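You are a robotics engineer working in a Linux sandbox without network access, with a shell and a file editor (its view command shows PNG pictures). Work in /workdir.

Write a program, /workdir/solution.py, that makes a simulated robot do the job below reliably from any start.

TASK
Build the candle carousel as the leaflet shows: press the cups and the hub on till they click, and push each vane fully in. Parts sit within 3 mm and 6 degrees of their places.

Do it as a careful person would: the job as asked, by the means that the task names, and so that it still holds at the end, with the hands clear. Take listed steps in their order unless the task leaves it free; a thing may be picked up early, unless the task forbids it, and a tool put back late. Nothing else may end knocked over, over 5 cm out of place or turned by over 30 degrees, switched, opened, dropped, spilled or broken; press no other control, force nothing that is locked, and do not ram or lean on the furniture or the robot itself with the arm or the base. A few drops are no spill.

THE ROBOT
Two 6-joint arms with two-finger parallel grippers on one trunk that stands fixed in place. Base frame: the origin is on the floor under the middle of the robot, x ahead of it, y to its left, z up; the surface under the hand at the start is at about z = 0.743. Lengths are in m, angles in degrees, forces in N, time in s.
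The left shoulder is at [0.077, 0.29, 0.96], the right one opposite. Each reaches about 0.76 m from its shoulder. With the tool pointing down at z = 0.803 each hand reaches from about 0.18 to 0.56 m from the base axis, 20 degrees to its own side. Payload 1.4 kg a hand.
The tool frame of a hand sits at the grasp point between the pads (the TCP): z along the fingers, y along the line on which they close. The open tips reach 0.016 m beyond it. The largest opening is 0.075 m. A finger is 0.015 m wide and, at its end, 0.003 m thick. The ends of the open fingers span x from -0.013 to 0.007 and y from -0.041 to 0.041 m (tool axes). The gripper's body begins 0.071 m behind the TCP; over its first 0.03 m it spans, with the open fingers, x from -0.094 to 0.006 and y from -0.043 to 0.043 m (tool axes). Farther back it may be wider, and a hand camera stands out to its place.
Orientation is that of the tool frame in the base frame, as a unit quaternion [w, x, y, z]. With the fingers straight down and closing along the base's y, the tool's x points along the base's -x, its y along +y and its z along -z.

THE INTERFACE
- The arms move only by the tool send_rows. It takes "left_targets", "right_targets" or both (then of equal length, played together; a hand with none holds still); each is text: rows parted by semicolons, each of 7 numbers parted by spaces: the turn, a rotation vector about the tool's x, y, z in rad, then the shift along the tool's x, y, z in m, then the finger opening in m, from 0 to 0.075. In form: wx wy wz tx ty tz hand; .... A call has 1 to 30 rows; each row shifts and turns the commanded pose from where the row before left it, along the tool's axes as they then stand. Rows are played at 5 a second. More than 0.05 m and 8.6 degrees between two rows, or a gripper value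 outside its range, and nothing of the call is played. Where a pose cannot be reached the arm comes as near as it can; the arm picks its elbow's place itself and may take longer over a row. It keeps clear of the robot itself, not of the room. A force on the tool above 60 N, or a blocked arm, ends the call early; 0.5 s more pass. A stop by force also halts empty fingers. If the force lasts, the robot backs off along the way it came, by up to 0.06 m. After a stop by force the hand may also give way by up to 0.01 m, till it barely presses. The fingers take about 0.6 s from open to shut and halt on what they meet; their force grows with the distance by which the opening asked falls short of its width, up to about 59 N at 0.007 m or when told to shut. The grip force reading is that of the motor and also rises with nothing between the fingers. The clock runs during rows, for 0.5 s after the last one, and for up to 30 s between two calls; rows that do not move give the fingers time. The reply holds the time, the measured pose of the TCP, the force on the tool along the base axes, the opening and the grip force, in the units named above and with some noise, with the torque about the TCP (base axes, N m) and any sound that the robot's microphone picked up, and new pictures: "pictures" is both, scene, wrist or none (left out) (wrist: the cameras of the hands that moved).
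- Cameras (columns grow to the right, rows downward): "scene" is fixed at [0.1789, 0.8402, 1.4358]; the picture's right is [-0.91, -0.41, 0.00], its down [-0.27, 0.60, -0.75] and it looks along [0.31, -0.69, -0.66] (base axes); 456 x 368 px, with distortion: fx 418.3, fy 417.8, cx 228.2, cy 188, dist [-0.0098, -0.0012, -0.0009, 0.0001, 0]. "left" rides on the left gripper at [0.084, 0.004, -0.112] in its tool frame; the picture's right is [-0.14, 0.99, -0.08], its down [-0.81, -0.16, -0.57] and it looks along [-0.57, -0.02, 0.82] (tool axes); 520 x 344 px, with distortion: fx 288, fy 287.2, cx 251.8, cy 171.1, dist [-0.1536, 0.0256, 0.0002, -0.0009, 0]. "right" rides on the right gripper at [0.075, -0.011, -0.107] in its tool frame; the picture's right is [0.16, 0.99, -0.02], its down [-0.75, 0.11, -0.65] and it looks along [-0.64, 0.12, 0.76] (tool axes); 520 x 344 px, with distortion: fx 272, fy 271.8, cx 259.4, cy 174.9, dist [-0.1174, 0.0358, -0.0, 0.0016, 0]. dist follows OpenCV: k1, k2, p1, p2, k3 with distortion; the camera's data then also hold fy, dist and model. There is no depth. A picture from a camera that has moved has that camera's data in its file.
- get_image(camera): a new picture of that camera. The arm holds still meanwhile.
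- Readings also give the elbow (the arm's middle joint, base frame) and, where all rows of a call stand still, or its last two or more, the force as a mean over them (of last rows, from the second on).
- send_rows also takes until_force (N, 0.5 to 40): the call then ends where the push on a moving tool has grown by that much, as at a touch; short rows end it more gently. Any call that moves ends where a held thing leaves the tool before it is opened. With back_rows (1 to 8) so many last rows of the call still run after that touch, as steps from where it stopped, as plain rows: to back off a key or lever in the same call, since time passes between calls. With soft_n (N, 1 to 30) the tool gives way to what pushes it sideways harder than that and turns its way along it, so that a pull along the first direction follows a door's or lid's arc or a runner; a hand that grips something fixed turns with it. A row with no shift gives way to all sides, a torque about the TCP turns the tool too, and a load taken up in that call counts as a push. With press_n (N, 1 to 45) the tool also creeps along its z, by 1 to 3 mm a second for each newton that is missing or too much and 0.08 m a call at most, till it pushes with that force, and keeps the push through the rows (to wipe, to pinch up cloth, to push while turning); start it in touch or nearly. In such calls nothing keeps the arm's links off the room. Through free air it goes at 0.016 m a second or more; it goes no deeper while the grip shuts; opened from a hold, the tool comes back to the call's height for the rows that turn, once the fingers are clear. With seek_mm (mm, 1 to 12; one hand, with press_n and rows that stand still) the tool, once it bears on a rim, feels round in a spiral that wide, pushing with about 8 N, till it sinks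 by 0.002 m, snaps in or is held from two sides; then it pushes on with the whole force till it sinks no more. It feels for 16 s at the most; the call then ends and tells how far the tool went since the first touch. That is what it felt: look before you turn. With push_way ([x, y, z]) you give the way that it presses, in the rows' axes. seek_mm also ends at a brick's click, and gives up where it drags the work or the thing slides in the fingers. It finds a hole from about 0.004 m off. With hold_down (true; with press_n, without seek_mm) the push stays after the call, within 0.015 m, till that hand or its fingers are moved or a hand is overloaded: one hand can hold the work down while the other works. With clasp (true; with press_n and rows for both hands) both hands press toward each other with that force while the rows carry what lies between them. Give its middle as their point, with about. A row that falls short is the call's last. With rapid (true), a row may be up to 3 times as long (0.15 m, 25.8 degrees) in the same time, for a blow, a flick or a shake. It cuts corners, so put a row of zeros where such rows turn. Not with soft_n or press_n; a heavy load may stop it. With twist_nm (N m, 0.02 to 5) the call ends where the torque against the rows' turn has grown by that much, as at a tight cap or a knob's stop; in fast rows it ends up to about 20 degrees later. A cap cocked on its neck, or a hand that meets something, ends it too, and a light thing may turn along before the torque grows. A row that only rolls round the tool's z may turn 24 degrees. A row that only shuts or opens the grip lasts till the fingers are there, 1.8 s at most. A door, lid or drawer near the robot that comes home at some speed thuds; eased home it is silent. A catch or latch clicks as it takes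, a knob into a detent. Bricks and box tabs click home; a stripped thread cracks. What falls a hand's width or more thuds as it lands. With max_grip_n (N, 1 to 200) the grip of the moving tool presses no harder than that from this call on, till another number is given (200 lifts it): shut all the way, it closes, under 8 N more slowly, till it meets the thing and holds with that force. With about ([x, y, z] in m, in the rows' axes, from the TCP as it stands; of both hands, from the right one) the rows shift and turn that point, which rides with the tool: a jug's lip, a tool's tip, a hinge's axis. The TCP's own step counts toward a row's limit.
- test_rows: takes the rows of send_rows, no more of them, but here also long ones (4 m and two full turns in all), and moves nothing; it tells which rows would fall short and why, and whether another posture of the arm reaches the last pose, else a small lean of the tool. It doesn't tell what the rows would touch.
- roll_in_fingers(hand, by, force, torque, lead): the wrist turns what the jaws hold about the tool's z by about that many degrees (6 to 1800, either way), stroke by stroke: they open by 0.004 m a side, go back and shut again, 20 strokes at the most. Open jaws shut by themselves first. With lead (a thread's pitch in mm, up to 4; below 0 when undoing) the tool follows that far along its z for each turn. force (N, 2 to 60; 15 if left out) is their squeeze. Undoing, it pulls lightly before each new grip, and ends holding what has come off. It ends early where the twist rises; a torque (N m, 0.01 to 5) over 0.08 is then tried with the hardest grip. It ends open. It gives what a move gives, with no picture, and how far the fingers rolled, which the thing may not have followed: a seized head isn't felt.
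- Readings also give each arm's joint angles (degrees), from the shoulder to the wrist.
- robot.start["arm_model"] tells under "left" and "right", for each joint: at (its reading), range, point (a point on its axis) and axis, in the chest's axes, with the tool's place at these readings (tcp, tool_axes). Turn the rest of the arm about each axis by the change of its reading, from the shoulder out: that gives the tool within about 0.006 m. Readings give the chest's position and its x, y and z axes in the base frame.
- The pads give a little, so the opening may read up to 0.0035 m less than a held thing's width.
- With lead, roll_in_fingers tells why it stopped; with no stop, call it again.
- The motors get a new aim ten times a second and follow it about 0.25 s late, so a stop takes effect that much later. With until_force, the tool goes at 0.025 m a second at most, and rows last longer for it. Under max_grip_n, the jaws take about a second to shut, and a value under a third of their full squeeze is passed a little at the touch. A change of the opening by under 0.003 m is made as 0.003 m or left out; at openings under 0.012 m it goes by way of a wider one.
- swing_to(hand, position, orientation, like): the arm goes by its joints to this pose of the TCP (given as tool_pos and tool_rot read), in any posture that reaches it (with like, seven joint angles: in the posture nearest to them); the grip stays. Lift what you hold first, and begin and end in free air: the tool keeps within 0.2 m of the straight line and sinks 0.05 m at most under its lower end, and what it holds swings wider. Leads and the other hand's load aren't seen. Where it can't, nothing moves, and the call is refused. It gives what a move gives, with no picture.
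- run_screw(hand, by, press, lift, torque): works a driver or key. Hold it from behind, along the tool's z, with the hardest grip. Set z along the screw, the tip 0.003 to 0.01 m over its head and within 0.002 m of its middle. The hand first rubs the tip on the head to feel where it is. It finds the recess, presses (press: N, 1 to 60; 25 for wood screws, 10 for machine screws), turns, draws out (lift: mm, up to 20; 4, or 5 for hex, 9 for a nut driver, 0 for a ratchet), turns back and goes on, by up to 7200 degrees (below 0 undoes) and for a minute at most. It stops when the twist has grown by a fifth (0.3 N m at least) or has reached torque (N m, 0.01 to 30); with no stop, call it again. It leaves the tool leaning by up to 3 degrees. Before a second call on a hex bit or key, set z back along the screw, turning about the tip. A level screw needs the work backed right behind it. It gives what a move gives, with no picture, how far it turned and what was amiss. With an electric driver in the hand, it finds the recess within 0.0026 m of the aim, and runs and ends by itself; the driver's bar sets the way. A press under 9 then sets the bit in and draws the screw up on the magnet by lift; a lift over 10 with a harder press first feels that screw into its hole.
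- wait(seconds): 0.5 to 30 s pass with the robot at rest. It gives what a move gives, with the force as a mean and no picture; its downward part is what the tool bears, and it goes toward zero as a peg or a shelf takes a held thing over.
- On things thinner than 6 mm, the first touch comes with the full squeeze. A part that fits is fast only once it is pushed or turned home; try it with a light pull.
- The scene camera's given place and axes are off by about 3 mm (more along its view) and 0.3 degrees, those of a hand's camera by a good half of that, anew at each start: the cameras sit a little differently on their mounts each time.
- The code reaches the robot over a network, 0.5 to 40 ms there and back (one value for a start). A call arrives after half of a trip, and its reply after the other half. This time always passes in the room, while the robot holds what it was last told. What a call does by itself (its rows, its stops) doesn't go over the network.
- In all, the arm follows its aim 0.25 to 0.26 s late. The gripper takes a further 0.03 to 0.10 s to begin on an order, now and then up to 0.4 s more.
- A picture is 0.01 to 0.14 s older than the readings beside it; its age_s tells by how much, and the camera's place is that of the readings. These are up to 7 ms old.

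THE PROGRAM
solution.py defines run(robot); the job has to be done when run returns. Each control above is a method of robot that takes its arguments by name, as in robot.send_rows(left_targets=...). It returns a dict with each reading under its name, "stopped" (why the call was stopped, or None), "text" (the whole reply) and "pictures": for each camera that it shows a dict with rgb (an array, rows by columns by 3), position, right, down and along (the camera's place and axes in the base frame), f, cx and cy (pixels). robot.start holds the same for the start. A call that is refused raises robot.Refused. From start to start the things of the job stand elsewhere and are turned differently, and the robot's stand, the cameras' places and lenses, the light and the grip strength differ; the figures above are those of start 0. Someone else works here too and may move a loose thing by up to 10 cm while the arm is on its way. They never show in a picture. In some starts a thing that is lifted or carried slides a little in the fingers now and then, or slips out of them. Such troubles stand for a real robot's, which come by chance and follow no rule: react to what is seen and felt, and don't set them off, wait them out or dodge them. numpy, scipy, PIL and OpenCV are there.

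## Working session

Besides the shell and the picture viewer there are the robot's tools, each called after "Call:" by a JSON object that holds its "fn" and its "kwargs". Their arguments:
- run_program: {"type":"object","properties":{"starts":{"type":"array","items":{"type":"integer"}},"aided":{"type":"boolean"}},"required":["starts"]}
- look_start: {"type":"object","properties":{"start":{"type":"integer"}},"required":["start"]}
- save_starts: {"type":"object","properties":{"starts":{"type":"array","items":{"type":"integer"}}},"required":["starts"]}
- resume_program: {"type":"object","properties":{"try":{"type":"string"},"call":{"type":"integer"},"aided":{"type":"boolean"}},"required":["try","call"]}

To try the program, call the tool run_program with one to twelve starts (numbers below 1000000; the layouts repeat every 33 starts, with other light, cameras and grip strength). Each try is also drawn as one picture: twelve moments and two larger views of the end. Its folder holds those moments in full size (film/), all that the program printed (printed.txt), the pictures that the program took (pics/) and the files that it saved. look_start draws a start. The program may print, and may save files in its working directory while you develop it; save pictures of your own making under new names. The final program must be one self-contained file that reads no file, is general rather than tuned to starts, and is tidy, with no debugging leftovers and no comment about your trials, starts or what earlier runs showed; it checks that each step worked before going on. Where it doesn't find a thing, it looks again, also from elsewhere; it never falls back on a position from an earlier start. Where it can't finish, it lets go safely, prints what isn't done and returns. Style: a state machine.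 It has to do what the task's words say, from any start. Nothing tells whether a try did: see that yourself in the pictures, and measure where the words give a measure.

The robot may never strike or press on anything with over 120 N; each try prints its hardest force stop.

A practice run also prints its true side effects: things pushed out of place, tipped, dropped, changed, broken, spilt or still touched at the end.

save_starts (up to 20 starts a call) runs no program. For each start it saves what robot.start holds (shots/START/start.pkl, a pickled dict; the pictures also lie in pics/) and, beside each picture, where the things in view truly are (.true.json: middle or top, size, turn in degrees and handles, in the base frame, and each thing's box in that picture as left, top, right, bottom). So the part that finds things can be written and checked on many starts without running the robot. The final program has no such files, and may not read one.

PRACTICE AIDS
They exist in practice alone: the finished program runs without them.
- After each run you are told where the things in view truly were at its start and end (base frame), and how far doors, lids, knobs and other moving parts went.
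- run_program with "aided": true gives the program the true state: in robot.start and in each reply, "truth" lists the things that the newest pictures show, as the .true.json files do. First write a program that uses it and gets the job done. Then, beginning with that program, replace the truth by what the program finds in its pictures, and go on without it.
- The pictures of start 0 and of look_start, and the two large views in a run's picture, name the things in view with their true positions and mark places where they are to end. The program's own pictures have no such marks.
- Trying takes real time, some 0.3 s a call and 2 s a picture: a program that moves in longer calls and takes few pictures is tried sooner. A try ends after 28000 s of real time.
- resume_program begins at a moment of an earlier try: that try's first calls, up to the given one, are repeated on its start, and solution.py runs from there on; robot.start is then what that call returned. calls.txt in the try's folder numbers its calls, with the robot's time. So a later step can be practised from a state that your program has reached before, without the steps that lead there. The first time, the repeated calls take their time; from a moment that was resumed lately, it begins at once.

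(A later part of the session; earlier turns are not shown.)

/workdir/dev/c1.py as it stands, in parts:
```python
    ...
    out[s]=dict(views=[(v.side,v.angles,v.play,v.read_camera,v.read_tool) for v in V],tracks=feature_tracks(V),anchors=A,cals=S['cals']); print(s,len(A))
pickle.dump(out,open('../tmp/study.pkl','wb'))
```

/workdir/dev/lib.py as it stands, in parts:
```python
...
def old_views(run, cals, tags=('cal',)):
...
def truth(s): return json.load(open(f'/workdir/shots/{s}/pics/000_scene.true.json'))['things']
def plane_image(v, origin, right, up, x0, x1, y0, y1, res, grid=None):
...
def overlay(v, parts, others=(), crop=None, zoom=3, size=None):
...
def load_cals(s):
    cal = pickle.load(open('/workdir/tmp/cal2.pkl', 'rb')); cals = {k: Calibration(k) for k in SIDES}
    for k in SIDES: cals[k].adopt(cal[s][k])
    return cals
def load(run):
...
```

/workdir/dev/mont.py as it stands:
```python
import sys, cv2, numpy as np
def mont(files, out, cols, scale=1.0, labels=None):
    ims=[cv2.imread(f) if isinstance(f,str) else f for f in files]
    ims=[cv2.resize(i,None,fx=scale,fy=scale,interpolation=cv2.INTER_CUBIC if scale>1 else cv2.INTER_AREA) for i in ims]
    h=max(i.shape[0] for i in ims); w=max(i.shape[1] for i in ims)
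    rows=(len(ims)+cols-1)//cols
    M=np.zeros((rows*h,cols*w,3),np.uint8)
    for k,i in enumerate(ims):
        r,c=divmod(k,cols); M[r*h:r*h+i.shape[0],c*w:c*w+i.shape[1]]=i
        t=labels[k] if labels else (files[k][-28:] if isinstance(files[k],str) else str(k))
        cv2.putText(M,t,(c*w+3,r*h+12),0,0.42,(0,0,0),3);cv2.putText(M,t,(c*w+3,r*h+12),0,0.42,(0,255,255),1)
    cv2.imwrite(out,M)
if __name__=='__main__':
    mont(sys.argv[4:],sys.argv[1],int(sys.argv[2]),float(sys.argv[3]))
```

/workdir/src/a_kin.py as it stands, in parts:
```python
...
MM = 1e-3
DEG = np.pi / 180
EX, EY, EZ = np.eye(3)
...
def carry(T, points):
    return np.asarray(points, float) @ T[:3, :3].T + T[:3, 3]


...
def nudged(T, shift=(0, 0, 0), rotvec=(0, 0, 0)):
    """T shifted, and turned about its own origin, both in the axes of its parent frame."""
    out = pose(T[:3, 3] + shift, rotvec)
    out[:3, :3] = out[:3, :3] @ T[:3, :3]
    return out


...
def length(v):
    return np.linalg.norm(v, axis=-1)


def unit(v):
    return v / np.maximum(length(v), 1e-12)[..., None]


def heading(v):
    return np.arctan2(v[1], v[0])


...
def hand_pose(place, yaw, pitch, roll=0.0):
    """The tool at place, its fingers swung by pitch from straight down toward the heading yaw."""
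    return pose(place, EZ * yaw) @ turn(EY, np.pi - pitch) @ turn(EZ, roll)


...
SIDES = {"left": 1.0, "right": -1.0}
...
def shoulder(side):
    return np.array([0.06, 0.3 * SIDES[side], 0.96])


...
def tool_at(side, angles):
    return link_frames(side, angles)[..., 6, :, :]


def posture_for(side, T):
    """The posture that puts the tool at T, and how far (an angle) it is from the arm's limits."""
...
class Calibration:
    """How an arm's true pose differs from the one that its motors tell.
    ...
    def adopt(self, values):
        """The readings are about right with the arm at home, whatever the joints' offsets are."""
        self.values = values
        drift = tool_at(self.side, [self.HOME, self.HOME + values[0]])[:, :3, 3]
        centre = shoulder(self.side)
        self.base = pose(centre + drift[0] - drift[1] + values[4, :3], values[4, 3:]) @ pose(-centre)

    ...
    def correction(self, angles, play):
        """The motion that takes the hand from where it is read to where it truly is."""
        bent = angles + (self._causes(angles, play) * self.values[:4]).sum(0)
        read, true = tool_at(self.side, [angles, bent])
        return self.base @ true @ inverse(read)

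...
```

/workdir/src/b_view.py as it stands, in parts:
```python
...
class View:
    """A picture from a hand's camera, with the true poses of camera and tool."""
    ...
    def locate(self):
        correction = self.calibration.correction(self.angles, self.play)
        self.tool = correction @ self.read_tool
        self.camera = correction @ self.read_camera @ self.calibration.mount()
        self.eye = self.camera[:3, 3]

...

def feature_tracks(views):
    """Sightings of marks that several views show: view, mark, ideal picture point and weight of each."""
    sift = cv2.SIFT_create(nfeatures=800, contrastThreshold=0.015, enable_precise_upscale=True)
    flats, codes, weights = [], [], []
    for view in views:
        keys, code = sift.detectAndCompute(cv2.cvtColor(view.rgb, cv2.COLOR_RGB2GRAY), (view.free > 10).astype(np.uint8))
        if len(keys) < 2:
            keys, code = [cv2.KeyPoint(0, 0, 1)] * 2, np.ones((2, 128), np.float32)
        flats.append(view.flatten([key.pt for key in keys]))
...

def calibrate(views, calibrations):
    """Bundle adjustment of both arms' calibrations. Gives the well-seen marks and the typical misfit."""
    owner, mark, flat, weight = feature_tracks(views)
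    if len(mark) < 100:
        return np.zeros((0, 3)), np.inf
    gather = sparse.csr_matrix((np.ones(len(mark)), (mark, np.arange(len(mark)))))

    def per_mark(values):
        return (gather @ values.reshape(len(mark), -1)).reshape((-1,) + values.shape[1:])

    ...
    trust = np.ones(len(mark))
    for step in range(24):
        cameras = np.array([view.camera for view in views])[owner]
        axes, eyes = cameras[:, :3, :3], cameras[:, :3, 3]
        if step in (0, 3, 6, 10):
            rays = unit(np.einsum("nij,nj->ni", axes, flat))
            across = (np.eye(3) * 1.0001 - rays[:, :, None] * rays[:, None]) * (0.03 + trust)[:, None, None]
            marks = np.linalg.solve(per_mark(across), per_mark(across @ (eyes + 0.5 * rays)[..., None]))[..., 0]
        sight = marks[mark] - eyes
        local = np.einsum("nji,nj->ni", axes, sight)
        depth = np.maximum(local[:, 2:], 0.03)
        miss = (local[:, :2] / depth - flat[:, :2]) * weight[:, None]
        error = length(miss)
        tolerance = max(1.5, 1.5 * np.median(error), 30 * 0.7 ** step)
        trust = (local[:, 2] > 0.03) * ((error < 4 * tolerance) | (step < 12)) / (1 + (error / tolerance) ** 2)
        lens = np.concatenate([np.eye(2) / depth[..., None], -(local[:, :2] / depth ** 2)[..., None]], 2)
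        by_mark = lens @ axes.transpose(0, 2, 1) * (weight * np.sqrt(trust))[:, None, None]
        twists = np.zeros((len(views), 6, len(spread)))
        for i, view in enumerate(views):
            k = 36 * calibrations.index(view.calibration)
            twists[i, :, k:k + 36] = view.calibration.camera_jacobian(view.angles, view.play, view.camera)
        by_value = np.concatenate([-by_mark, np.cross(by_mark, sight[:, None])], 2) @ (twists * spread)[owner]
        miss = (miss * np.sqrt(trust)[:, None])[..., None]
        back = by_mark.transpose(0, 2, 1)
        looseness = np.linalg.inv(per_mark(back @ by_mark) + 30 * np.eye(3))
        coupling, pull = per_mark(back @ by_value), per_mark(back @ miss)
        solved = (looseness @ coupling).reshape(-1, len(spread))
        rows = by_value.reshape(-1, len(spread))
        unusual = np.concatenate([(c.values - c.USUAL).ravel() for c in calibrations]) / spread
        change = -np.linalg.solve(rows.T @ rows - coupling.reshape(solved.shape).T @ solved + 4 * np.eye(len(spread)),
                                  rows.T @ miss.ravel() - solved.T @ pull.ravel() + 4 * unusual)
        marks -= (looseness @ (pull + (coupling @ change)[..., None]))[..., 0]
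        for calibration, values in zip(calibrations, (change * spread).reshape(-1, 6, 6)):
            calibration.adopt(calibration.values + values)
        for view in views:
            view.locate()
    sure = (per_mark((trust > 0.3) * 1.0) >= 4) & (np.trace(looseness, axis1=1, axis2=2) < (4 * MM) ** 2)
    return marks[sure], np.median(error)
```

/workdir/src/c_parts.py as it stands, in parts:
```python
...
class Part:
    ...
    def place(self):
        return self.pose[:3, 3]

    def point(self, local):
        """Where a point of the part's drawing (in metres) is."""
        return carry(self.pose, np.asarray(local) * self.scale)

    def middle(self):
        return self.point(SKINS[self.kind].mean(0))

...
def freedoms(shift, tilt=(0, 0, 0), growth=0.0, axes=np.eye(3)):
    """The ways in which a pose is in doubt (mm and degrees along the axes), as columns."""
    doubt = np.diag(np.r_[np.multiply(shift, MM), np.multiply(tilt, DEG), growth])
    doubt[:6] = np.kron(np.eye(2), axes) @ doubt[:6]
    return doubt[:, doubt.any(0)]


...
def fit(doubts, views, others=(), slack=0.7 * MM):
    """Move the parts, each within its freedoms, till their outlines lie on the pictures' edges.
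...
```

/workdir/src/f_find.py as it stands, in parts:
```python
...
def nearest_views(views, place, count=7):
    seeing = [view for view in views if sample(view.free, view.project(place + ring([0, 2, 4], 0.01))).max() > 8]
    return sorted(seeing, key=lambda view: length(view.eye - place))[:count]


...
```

```bash
cd /workdir && cat > dev/c3.py <<'EOF'
from lib import *
import lib
D=pickle.load(open('../tmp/study.pkl','rb')); R=[]
src=open('../src/b_view.py').read(); src=src[src.index('def calibrate'):].replace('feature_tracks(views)','TR')
src=src.replace("        sight = marks[mark] - eyes","        if step in (0,3,6,10): marks[-len(AX):]=AX\n        sight = marks[mark] - eyes")
src=src.replace("per_mark(back @ by_mark) + 30 * np.eye(3))","per_mark(back @ by_mark) + (30+W)[:,None,None] * np.eye(3))").replace("        solved = (loo","        pull[-len(AX):,:,0]+=W[-1]*(marks[-len(AX):]-AX)\n        solved = (loo").replace("return marks[sure], np.median(error)","return marks[-len(AX):]-AX, np.median(error)")
exec(src)
Calibration.SPREAD[4]=[6*MM]*3+[2*DEG]*3; Calibration.SPREAD[0,:3]=1.5*DEG; Calibration.SPREAD[1:4]*=2.5; Calibration.SPREAD[5]*=2
for s,d in D.items():
    cals={k:Calibration(k) for k in SIDES}; V=[]
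    for side,*r in d['views']:
        v=View.__new__(View); v.angles,v.play,v.read_camera,v.read_tool=r; v.calibration=cals[side]; cals[side].adopt(d['cals'][side]); v.locate(); V.append(v)
    o,m,f,w=d['tracks']; A=d['anchors']; ids,first,inv=np.unique([a[1] for a in A],return_index=True,return_inverse=True); AX=np.array([A[i][3] for i in first])
    TR=np.r_[o,[a[0] for a in A]],np.r_[m,m.max()+1+inv],np.r_[f,[a[2] for a in A]],np.r_[w,[900]*len(A)]; W=np.r_[np.zeros(m.max()+1),[1/(0.6*MM)**2]*len(AX)]
    E,e=calibrate(V,list(cals.values()))
    for side,c in cals.items(): R.append(c.values); print(s,side[0],'%.2f'%e,E.std(0)*1000,c.values[0]/DEG,c.values[1,1:5]/DEG,c.values[4,:3]/MM,c.values[4,3:]/DEG,c.values[5,:3]/MM)
R=np.array(R); U=np.full((6,6),DEG); U[4:,:3]=MM
np.set_printoptions(precision=3); print(R.mean(0)/U); print(R.std(0)/U)
EOF
cd dev && python3 c3.py
```

```text
0 l 0.75 [0.4  0.22 0.41] [-0.21  0.29 -0.49 -0.34  0.04 -4.32] [0.05 0.06 0.29 0.23] [ 2.39 -1.02 -3.26] [ 0.06 -1.07  0.11] [ 1.23  0.77 -0.6 ]
0 r 0.75 [0.4  0.22 0.41] [ 0.1   0.65 -0.15 -2.63  0.18  1.63] [0.03 0.05 0.2  0.53] [ 0.33  0.67 -3.21] [ 0.24 -1.19 -0.36] [ 1.48 -0.39  1.62]
1 l 0.83 [0.38 0.64 0.53] [ 0.01  1.01 -0.22 -2.03 -0.4  -1.39] [0.02 0.1  0.23 0.62] [ 2.16 -0.75 -3.22] [ 0.15 -1.42  0.11] [ 1.4  -0.23 -1.56]
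1 r 0.83 [0.38 0.64 0.53] [ 0.5   0.76  2.41 -6.7   0.74 -4.62] [0.01 0.02 0.31 0.37] [0.7  1.6  0.93] [-0.06 -0.73 -0.83] [-0.12 -4.92  1.36]
2 l 0.69 [0.32 0.37 0.42] [-0.17  0.43  0.31  2.5  -0.88  0.48] [0.06 0.04 0.37 0.16] [ 1.48 -1.26 -4.59] [-0.   -1.3   0.13] [0.21 0.29 0.15]
2 r 0.69 [0.32 0.37 0.42] [-0.05  0.43 -0.09  0.1  -0.06 -3.09] [0.03 0.08 0.34 0.18] [ 1.68 -1.33 -3.27] [ 0.03 -0.96  0.02] [ 0.56  1.15 -0.46]
3 l 0.78 [0.51 0.46 0.5 ] [-0.1  -0.04  0.31 -1.82  1.4  -1.73] [0.03 0.06 0.22 0.16] [ 2.17  2.08 -3.78] [ 0.02 -0.93 -0.3 ] [ 3.    0.21 -2.9 ]
3 r 0.78 [0.51 0.46 0.5 ] [ 0.07 -0.05  0.78 -6.06  0.27 -2.41] [0.02 0.03 0.01 1.01] [ 0.49  2.95 -0.88] [ 0.12 -0.73 -0.76] [-1.25  0.89 -1.37]
5 l 0.80 [0.26 0.54 0.46] [-0.11  0.51 -0.25  1.71  0.63  2.65] [0.05 0.03 0.33 0.38] [ 2.3   0.82 -2.6 ] [-0.11 -0.99  0.05] [ 2.78  1.31 -2.17]
5 r 0.80 [0.26 0.54 0.46] [ 0.57  0.71  0.98  0.58 -0.74 -2.07] [0.04 0.05 0.33 0.32] [ 1.58 -2.29 -3.29] [ 0.19 -1.17 -0.06] [-0.38  0.88 -1.61]
6 l 0.79 [0.38 0.59 0.44] [ 0.01 -0.14  0.02  0.55  0.06  1.09] [0.05 0.07 0.22 0.1 ] [ 2.19  0.66 -4.19] [ 0.07 -0.87 -0.05] [0.54 2.17 1.56]
6 r 0.79 [0.38 0.59 0.44] [ 0.54  0.94  1.77  1.88 -1.91 -4.61] [0.01 0.05 0.2  0.35] [ 0.29 -0.61 -3.19] [ 0.24 -1.26 -0.62] [ 1.4  -0.27  1.7 ]
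8 l 0.84 [0.52 0.67 0.48] [ 0.38  0.48 -0.05 -1.91  0.7   2.57] [0.05 0.07 0.15 0.45] [ 1.1   3.05 -6.49] [ 0.19 -1.5  -0.49] [0.77 2.57 2.96]
8 r 0.84 [0.52 0.67 0.48] [ 0.65  1.37  0.84 -1.13  0.91  3.06] [-0.01  0.02  0.38  0.32] [-0.42 -1.05 -1.39] [ 0.16 -1.17 -0.59] [-2.08 -2.77  2.54]
9 l 0.84 [0.41 0.75 0.4 ] [ 0.45  0.95  0.18 -0.59 -2.28  3.58] [0.01 0.07 0.19 0.54] [ 1.74 -0.34 -5.48] [ 0.05 -1.34  0.14] [ 0.07  1.36 -1.81]
9 r 0.84 [0.41 0.75 0.4 ] [ 0.2   0.89  0.07  0.79 -0.67 -2.27] [0.01 0.01 0.28 0.28] [ 0.85 -1.33 -2.18] [ 0.05 -1.11 -0.16] [-0.84 -1.26  1.74]
[[ 0.178  0.575  0.401 -0.945 -0.125 -0.715]
 [ 0.     0.028  0.052  0.254  0.374  0.4  ]
 [ 0.     0.     0.     0.328  0.125  0.053]
 [ 0.102  0.031  0.013  0.013  0.032  0.028]
 [ 1.315  0.116 -3.131  0.086 -1.109 -0.229]
 [ 0.547  0.109  0.073 -0.077  0.077  0.016]]
[[0.283 0.408 0.76  2.514 0.964 2.77 ]
 [0.    0.02  0.024 0.092 0.218 0.017]
 [0.    0.    0.    0.087 0.072 0.163]
 [0.052 0.021 0.019 0.025 0.038 0.047]
 [0.833 1.576 1.702 0.099 0.223 0.327]
 [1.312 1.804 1.801 0.129 0.107 0.145]]
```

```bash
cd /workdir/dev && echo "pickle.dump(R,open('../tmp/R.pkl','wb'))" >> c3.py && python3 c3.py >/dev/null && cat > c4.py <<'EOF'
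from lib import *
from scipy.optimize import least_squares
R=pickle.load(open('../tmp/R.pkl','rb')); C=[]
for i,v in enumerate(R): c=Calibration(list(SIDES)[i%2]); c.adopt(v); C.append(c)
def tw(x):
    out=[]
    for c in C:
        P=(x[:3]+np.array(list(itertools.product((-1,1),repeat=3)))*x[3:6])*(1,SIDES[c.side],1); A=[];b=[]
        for p in P:
            a=posture_for(c.side,hand_pose(p,x[7]*heading(p-shoulder(c.side)),x[6]))[0]; p=tool_at(c.side,a)[:3,3]; b.append(carry(c.correction(a,0),p)-p); A.append(np.c_[np.eye(3),np.cross(np.eye(3),p-P.mean(0)).T])
        out.append(np.linalg.lstsq(np.concatenate(A),np.concatenate(b),rcond=None)[0]/([MM]*3+[DEG]*3))
    return np.array(out)
x0=np.array([.33,.25,.88,.08,.12,.06,0,0])
r=least_squares(lambda x:np.r_[(tw(x)*[1,1,1,5,5,5]).ravel(),(x-x0)/[.1,.1,.1,.05,.05,.05,.3,.5]],x0); print(r.x.round(3).tolist()); print(tw(r.x)); print(tw(r.x).mean(0),tw(r.x).std(0))
EOF
python3 c4.py
```

```text
[0.436, 0.297, 0.939, 0.114, 0.09, 0.059, -0.104, -0.49]
[[ 0.15 -0.66 -1.78  0.05  0.09  0.04]
 [-1.69 -1.4  -0.87  0.28  0.01 -0.28]
 [-0.92  0.08  0.11  0.09 -0.08  0.09]
 [-0.15 -2.73  1.78 -0.02  0.53 -0.03]
 [ 0.54 -0.77 -0.33 -0.1   0.05 -0.22]
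 [-0.51 -1.24 -1.02  0.   -0.08  0.07]
 [ 0.61 -0.07 -1.33  0.19 -0.31 -0.08]
 [-1.01 -1.9   0.67  0.14 -0.33 -0.57]
 [ 0.84  0.86 -0.77 -0.01  0.34 -0.04]
 [ 0.85 -1.28  0.05  0.06  0.25  0.46]
 [ 0.47  0.37 -2.15  0.09 -0.19 -0.08]
 [ 0.87 -3.19  3.06 -0.02 -0.1  -0.26]
 [-0.8   0.62 -3.42  0.3  -0.06 -0.07]
 [-1.31 -3.38  3.88  0.27 -0.    0.14]
 [-0.14  1.53 -0.55 -0.24 -0.24  0.05]
 [ 0.23 -1.88  2.3  -0.06 -0.04 -0.01]]
[-0.12 -0.94 -0.02  0.07 -0.01 -0.05] [0.8  1.41 1.89 0.14 0.22 0.22]
```

```bash
cd /workdir && python3 - <<'EOF'
s=open('src/a_kin.py').read()
a=s.index('    USUAL = '); b=s.index('    HOME = ')
s=s[:a]+'''    UNITS = np.array([[DEG] * 6] * 4 + [[MM] * 3 + [DEG] * 3] * 2)
    USUAL = UNITS * [(0, 0.45, 0.25, 0, 0, 0), (0, 0.035, 0.05, 0.3, 0.4, 0.4), (0, 0, 0, 0.25, 0.09, 0.05),
                     (0.125, 0.02, 0.01, 0.01, 0.035, 0.025), (1.3, 0, -3.1, 0, -1.1, 0), (0, 0, 0, 0, 0, 0)]
    SPREAD = UNITS * [(0.4, 0.6, 0.7, 4, 3, 4), (0.001, 0.02, 0.025, 0.1, 0.2, 0.1), (0.001, 0.001, 0.001, 0.1, 0.06, 0.08),
                      (0.04, 0.02, 0.015, 0.02, 0.025, 0.025), (1.5, 1.5, 2, 0.12, 0.25, 0.35), (2, 2, 2, 0.2, 0.2, 0.2)]
'''+s[b:]
open('src/a_kin.py','w').write(s)
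EOF
cd dev && python3 d1.py 012_start{0,1,2,3,5,6,8,9} | grep -v "spindle 0.[0-9][0-9] " | cut -c1-130
```

```text
012_start0 misfit 0.71 280 [ 0.04  0.4  -0.41 -0.36  0.03 -4.41] [-0.05  0.7   0.02 -2.8   0.19  1.64]
  foot 0.76 k 0.946 true 0.951 ['0.76', '0.14', '0.16', '0.25', '0.15']
   err mean [-1.89  0.92  0.44] max dev [8.24 1.38 7.16] yaw foot -0.0 spindle -0.3 20 3.5s 12.0s
012_start1 misfit 0.82 373 [ 0.01  1.15 -0.05 -2.14 -0.4  -1.28] [ 0.05  1.02  1.67 -6.01  0.75 -4.66]
  foot 0.75 k 1.009 true 1.004 ['0.75', '0.18', '0.20', '0.18', '0.11']
   err mean [-0.33  1.71 -1.79] max dev [5.14 3.64 4.9 ] yaw foot -0.1 spindle -0.4 20 4.0s 11.8s
012_start2 misfit 0.70 281 [-0.04  0.55  0.15  2.72 -0.89  0.36] [ 0.01  0.54  0.1   0.02 -0.04 -3.16]
  foot 0.78 k 0.971 true 0.978 ['0.78', '0.17', '0.17', '0.14', '0.20']
   err mean [-0.66  1.32  1.27] max dev [5.21 1.09 3.76] yaw foot -0.0 spindle -0.3 20 3.7s 11.6s
012_start3 misfit 0.80 285 [-0.17  0.25  0.23 -1.9   1.4  -1.74] [-0.07  0.34  0.92 -6.46  0.28 -2.41]
  foot 0.72 k 1.058 true 1.049 ['0.72', '0.14', '0.27', '0.07', '0.19']
   err mean [ 0.99 -0.43  0.8 ] max dev [6.66 3.77 6.42] yaw foot 0.9 spindle 0.3 20 3.2s 11.9s
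012_start5 misfit 0.83 176 [-0.26  0.75 -0.34  1.73  0.62  2.69] [ 0.49  0.85  0.98  0.5  -0.72 -2.09]
  foot 0.79 k 0.931 true 0.938 ['0.79', '0.07', '0.08', '0.14', '0.08']
   err mean [-1.1   1.41 -0.34] max dev [5.71 2.93 3.34] yaw foot -0.4 spindle -0.1 20 3.6s 11.8s
012_start6 misfit 0.79 272 [-0.21  0.17  0.08  0.4   0.05  1.14] [ 0.23  1.43  1.46  1.77 -1.9  -4.73]
  foot 0.78 k 1.013 true 1.013 ['0.78', '0.16', '0.14', '0.13', '0.16']
   err mean [-0.48  0.88  1.11] max dev [6.78 4.58 5.41] yaw foot -0.1 spindle -0.4 20 4.2s 11.1s
012_start8 misfit 0.85 325 [-0.19  0.83 -0.07 -2.08  0.7   2.73] [ 0.36  1.25  1.08 -1.35  0.92  3.03]
  foot 0.73 k 0.990 true 0.982 ['0.73', '0.13', '0.19', '0.14', '0.12']
   err mean [-0.3   0.87 -0.38] max dev [7.2  5.3  5.48] yaw foot 1.0 spindle 0.1 20 3.3s 11.3s
012_start9 misfit 0.83 255 [ 0.08  1.02  0.34 -0.83 -2.28  3.65] [ 0.2   1.19  0.    0.4  -0.68 -2.36]
  foot 0.78 k 0.959 true 0.951 ['0.78', '0.19', '0.18', '0.22', '0.21']
   err mean [-0.62  1.01 -0.69] max dev [5.74 4.04 6.43] yaw foot 0.1 spindle 0.4 20 3.6s 11.4s
```

```bash
cd /workdir/dev && cat > d2.py <<'EOF'
from lib import *
N={'foot':'foot','spindle':'spindle','fir':'fir','candle':'red candle','vane':'vane','cup':'cup'}
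K={}
for s in (0,1,2,3,5,6,8,9):
    parts=[Part(*p) for p in pickle.load(open(f'/workdir/tmp/scene{s}.pkl','rb'))['parts']]
    for t_ in truth(s):
        c=[((p.point((.05,0,-.002)) if p.kind=='vane' else p.place)-[*t_['centre'][:2],t_['foot_top_z'][0]],p.kind) for p in parts if N.get(p.kind,'#') in t_['name']]
        e,k=min(c,key=lambda x:length(x[0])); K.setdefault(k,[]).append(e*1000)
for k,v in K.items(): print(k,np.mean(v,0),np.std(v,0))
V,D=load('012_start0'); S=pickle.load(open(f'/workdir/tmp/scene0.pkl','rb'))
for k,c in D['calibrations'].items(): c.adopt(S['cals'][k])
V=[V[i] for i in range(26)]; parts=[Part(*p) for p in S['parts']]; ims=[]
for p in [p for p in parts if p.kind=='fir'][:2]+[p for p in parts if p.kind=='cup'][:1]:
    ims+=[overlay(v,[p],crop=10,zoom=5,size=(250,280)) for v in nearest_views(V,p.middle())]
mont(ims,'../tmp/a.png',7,1)
EOF
python3 d2.py
```

```text
foot [0.99 0.85 0.35] [1.23 0.86 1.41]
spindle [-5.97 -0.31  5.42] [2.2  1.34 1.61]
fir [0.33 0.65 0.06] [1.82 2.   1.19]
candle [ 0.49  0.2  -1.32] [1.82 2.35 1.24]
vane [-1.25  1.97  0.4 ] [1.08 0.9  1.11]
cup [ 0.74  0.26 -2.18] [1.27 1.94 1.72]
```

View /workdir/tmp/a.png

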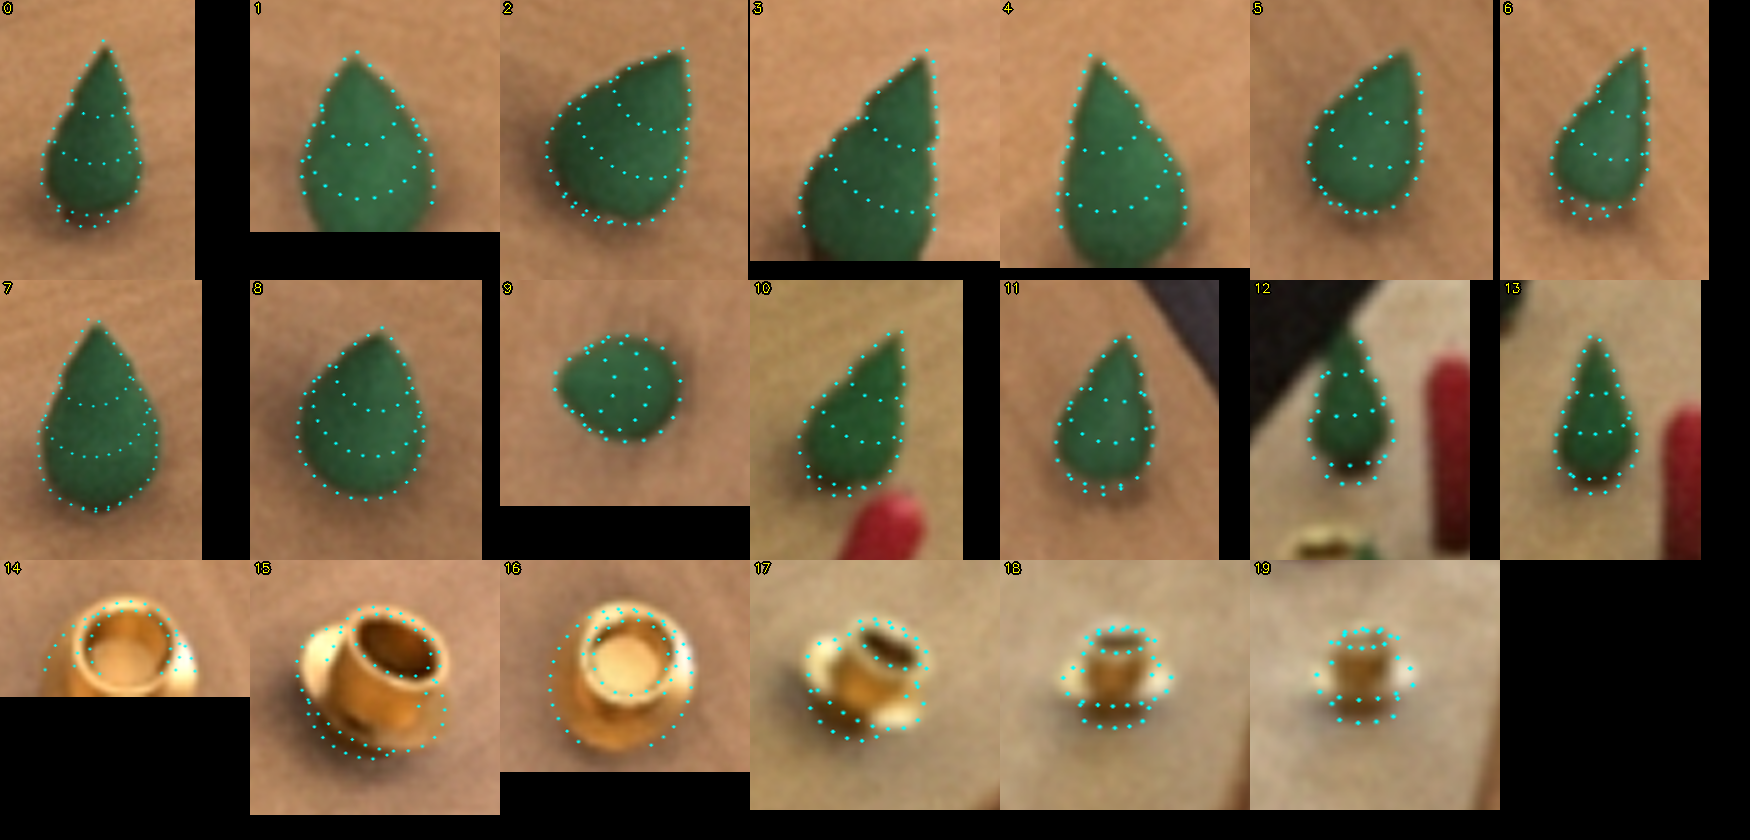

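```bash
cd /workdir/dev && cat > m7.py <<'EOF'
from lib import *
V = old_views('009_start4', load_cals(4)); k=1.0625; z=0.745
def side(i, p, w, z0, z1, res):
    v = V[i]; p = np.array(p); d = unit((p - v.eye) * (1,1,0)); r = np.cross(d, EZ)
    return plane_image(v, p, r*k, EZ*k, -w, w, z0, z1, res, 0.005)
mont([side(i,(0.6055,-0.098,z),.07,-.03,.04,.00025) for i in (26,14,4,23,20,3)],'../tmp/a.png',3,1)
EOF
python3 m7.py
```

```text
(no output)
```

View /workdir/tmp/a.png

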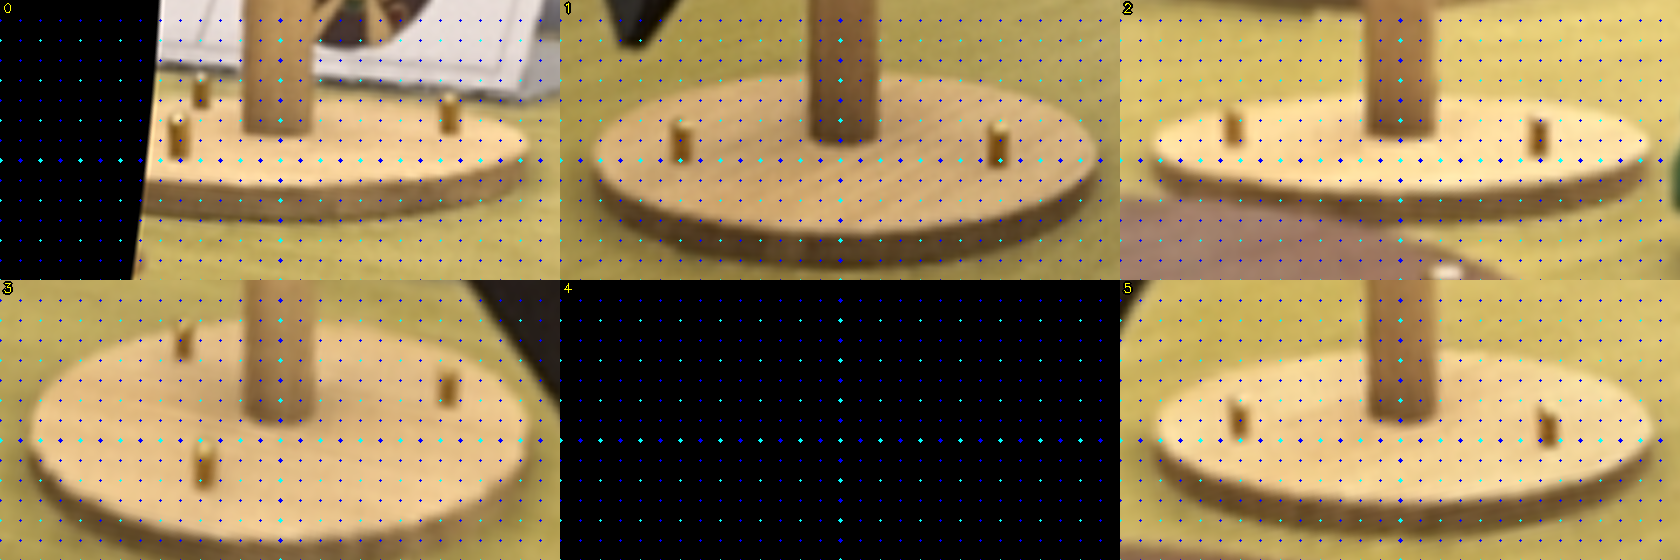

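```bash
cd /workdir/dev && cat > d3.py <<'EOF'
from lib import *
K={}
for s in range(33):
    T=truth(s)
    for t in T: K.setdefault(t['name'],[]).append(np.r_[np.array(t['size'])/T[0]['size'][0]*224,(t['foot_top_z'][0]-T[0]['foot_top_z'][0])*1000])
for k,v in K.items(): print(k,np.mean(v,0),np.std(v,0))
for gamma in (1,2.2):
  K={}
  for s in (0,1,2,3,5,6,8,9):
    V,D=load(f'012_start{s}'); S=pickle.load(open(f'/workdir/tmp/scene{s}.pkl','rb'))
    for k,c in D['calibrations'].items(): c.adopt(S['cals'][k])
    V=[V[i] for i in range(26)]; parts=[Part(*p) for p in S['parts']]; T=truth(s); k=T[0]['size'][0]/.224; z=T[0]['foot_top_z'][0]
    for v in V: v.colour=cv2.GaussianBlur((v.rgb.astype(np.float32)/200)**gamma*200,(0,0),0.7)
    for p in parts:
        vs=nearest_views(V,p.middle()); d=p.middle()-np.mean([v.eye for v in vs],0); p.pose=nudged(p.pose,d/d[2]*(z+(p.kind=='vane')*.016-p.place[2])); p.scale=k
        sc=fit({p:freedoms((2,2,0),(0,0,1),0.03)},vs,parts); K.setdefault(p.kind,[]).append((p.scale/k*100-100,sc[0]))
  for k,v in K.items(): print(gamma,k,np.mean(v,0),np.std(v,0))
EOF
python3 d3.py
```

```text
carousel foot [224.   224.    74.04   0.  ] [0.   0.   0.32 0.  ]
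carousel spindle [120.7  120.7  204.99   0.  ] [0.35 0.35 0.24 0.  ]
little fir [28.93 28.93 62.    0.03] [0.31 0.31 0.31 0.17]
red candle [17.98 17.98 67.98  0.  ] [0.23 0.23 0.3  0.  ]
fan vane [99.96 43.99  4.01 14.18] [0.3  0.27 0.17 0.63]
candle cup [35.94 35.94 27.94  0.03] [0.32 0.32 0.3  0.17]
1 foot [0.22 0.76] [0.54 0.03]
1 spindle [3.24 0.85] [0.57 0.02]
1 candle [-1.99  0.94] [0.86 0.02]
1 fir [-1.58  0.67] [0.74 0.02]
1 hub [0.51 0.84] [0.32 0.04]
1 vane [1.32 0.98] [0.45 0.  ]
1 cup [-3.74  0.69] [1.81 0.05]
2.2 foot [0.63 0.7 ] [0.42 0.03]
2.2 spindle [2.92 0.86] [0.46 0.02]
2.2 candle [-0.23  0.93] [0.64 0.03]
2.2 fir [0.46 0.65] [0.62 0.02]
2.2 hub [0.18 0.8 ] [0.28 0.05]
2.2 vane [-0.39  0.97] [0.5 0. ]
2.2 cup [-2.49  0.63] [2.16 0.07]
```

```bash
cd /workdir && ls -la . src dev tmp runs | head -120 && wc -l src/*.py
```

```text
.:
total 84
drwxr-xr-x  9 agent agent  4096 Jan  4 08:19 .
drwxr-xr-x 22 root  root   4096 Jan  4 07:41 ..
drwxr-xr-x  2 agent agent  4096 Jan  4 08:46 dev
drwxr-xr-x  2 agent agent  4096 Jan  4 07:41 pics
drwxr-xr-x 21 agent agent  4096 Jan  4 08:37 runs
drwxr-xr-x 35 agent agent  4096 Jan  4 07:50 shots
-rw-r--r--  1 agent agent 44641 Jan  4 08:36 solution.py
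drwxr-xr-x  2 agent agent  4096 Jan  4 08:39 src
drwxr-xr-x  3 agent agent  4096 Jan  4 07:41 start0
drwxr-xr-x  2 agent agent  4096 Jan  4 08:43 tmp

dev:
total 188
drwxr-xr-x 2 agent agent 4096 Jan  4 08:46 .
drwxr-xr-x 9 agent agent 4096 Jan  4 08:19 ..
-rw-r--r-- 1 agent agent 1844 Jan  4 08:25 arm0.py
-rw-r--r-- 1 agent agent 1815 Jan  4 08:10 ba0.py
-rw-r--r-- 1 agent agent 5062 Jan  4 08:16 ba1.py
-rw-r--r-- 1 agent agent 3917 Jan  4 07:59 base.py
-rw-r--r-- 1 agent agent 1377 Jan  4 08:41 c1.py
-rw-r--r-- 1 agent agent 1007 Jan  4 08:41 c2.py
-rw-r--r-- 1 agent agent 1779 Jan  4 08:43 c3.py
-rw-r--r-- 1 agent agent  929 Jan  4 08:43 c4.py
-rw-r--r-- 1 agent agent  339 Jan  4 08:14 cal_save.py
-rw-r--r-- 1 agent agent  654 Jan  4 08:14 calu.py
-rw-r--r-- 1 agent agent 1677 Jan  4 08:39 d1.py
-rw-r--r-- 1 agent agent  991 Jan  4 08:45 d2.py
-rw-r--r-- 1 agent agent 1060 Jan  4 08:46 d3.py
-rw-r--r-- 1 agent agent 2663 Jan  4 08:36 design.py
-rw-r--r-- 1 agent agent 1177 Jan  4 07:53 e1.py
-rw-r--r-- 1 agent agent 1761 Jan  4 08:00 e2.py
-rw-r--r-- 1 agent agent 1135 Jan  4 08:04 e3.py
-rw-r--r-- 1 agent agent 3182 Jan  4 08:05 e4.py
-rw-r--r-- 1 agent agent 1099 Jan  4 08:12 e5.py
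-rw-r--r-- 1 agent agent 3277 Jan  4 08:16 e6.py
-rw-r--r-- 1 agent agent 1299 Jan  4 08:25 e7.py
-rw-r--r-- 1 agent agent 3875 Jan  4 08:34 e8.py
-rw-r--r-- 1 agent agent  848 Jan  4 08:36 e9.py
-rw-r--r-- 1 agent agent  888 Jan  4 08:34 hook.py
-rw-r--r-- 1 agent agent 1197 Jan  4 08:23 k1.py
-rw-r--r-- 1 agent agent  774 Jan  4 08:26 k2.py
-rw-r--r-- 1 agent agent  591 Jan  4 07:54 kin0.py
-rw-r--r-- 1 agent agent 1473 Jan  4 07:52 lay.py
-rw-r--r-- 1 agent agent 3280 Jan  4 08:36 lib.py
-rw-r--r-- 1 agent agent  487 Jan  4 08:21 m1.py
-rw-r--r-- 1 agent agent  964 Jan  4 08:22 m2.py
-rw-r--r-- 1 agent agent  821 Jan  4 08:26 m3.py
-rw-r--r-- 1 agent agent 1454 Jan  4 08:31 m4.py
-rw-r--r-- 1 agent agent  988 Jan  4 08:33 m5.py
-rw-r--r-- 1 agent agent  892 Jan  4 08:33 m6.py
-rw-r--r-- 1 agent agent  362 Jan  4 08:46 m7.py
-rw-r--r-- 1 agent agent  835 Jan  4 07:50 mont.py
-rw-r--r-- 1 agent agent  292 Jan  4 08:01 mr.py
-rw-r--r-- 1 agent agent  512 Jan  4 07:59 reach.py
-rw-r--r-- 1 agent agent  780 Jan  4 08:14 t1.py
-rw-r--r-- 1 agent agent  577 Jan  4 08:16 t2.py
-rw-r--r-- 1 agent agent 1756 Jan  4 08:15 t3.py
-rw-r--r-- 1 agent agent  671 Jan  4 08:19 t4.py
-rw-r--r-- 1 agent agent 3504 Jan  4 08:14 vw.py

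runs:
total 84
drwxr-xr-x 21 agent agent 4096 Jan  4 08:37 .
drwxr-xr-x  9 agent agent 4096 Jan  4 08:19 ..
drwxr-xr-x  3 agent agent 4096 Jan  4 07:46 002_start1
drwxr-xr-x  4 agent agent 4096 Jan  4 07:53 004_start0
drwxr-xr-x  4 agent agent 4096 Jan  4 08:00 005_start0
drwxr-xr-x  4 agent agent 4096 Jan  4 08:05 006_start0
drwxr-xr-x  4 agent agent 4096 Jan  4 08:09 007_start0
drwxr-xr-x  4 agent agent 4096 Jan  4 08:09 007_start4
drwxr-xr-x  4 agent agent 4096 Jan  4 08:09 007_start7
drwxr-xr-x  4 agent agent 4096 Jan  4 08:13 008_start7
drwxr-xr-x  4 agent agent 4096 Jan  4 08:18 009_start4
drwxr-xr-x  4 agent agent 4096 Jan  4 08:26 010_start0
drwxr-xr-x  4 agent agent 4096 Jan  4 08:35 011_start0
drwxr-xr-x  4 agent agent 4096 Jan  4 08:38 012_start0
drwxr-xr-x  4 agent agent 4096 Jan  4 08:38 012_start1
drwxr-xr-x  4 agent agent 4096 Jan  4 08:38 012_start2
drwxr-xr-x  4 agent agent 4096 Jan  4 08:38 012_start3
drwxr-xr-x  4 agent agent 4096 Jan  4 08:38 012_start5
drwxr-xr-x  4 agent agent 4096 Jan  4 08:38 012_start6
drwxr-xr-x  4 agent agent 4096 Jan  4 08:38 012_start8
drwxr-xr-x  4 agent agent 4096 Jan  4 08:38 012_start9

src:
total 72
drwxr-xr-x 2 agent agent  4096 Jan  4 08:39 .
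drwxr-xr-x 9 agent agent  4096 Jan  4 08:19 ..
-rw-r--r-- 1 agent agent  8651 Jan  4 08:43 a_kin.py
-rw-r--r-- 1 agent agent  9498 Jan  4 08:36 b_view.py
-rw-r--r-- 1 agent agent 12850 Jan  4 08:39 c_parts.py
-rw-r--r-- 1 agent agent  7559 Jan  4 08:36 d_arm.py
-rw-r--r-- 1 agent agent  4330 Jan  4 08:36 e_plan.py
-rw-r--r-- 1 agent agent  7080 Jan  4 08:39 f_find.py

tmp:
total 5740
drwxr-xr-x 2 agent agent    4096 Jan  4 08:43 .
drwxr-xr-x 9 agent agent    4096 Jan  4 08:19 ..
-rw-r--r-- 1 agent agent    4763 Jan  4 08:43 R.pkl
-rw-r--r-- 1 agent agent  669406 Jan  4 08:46 a.png
-rw-r--r-- 1 agent agent 2150128 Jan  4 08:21 b.png
-rw-r--r-- 1 agent agent    1795 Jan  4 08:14 cal.pkl
-rw-r--r-- 1 agent agent    2101 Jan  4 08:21 cal2.pkl
-rw-r--r-- 1 agent agent   11278 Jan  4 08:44 scene0.pkl
-rw-r--r-- 1 agent agent   13510 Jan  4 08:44 scene1.pkl
-rw-r--r-- 1 agent agent   11302 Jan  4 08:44 scene2.pkl
-rw-r--r-- 1 agent agent   11398 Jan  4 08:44 scene3.pkl
-rw-r--r-- 1 agent agent    8781 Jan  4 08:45 scene5.pkl
-rw-r--r-- 1 agent agent   11086 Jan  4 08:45 scene6.pkl
-rw-r--r-- 1 agent agent   12358 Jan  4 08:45 scene8.pkl
-rw-r--r-- 1 agent agent   10677 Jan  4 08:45 scene9.pkl
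-rw-r--r-- 1 agent agent 1641547 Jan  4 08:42 study.pkl
-rw-r--r-- 1 agent agent  431890 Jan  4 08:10 tr_007_start0.pkl
-rw-r--r-- 1 agent agent  432982 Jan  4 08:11 tr_007_start4.pkl
-rw-r--r-- 1 agent agent  412770 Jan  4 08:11 tr_007_start7.pkl
  216 src/a_kin.py
  164 src/b_view.py
  234 src/c_parts.py
  160 src/d_arm.py
   81 src/e_plan.py
  125 src/f_find.py
  980 total
```

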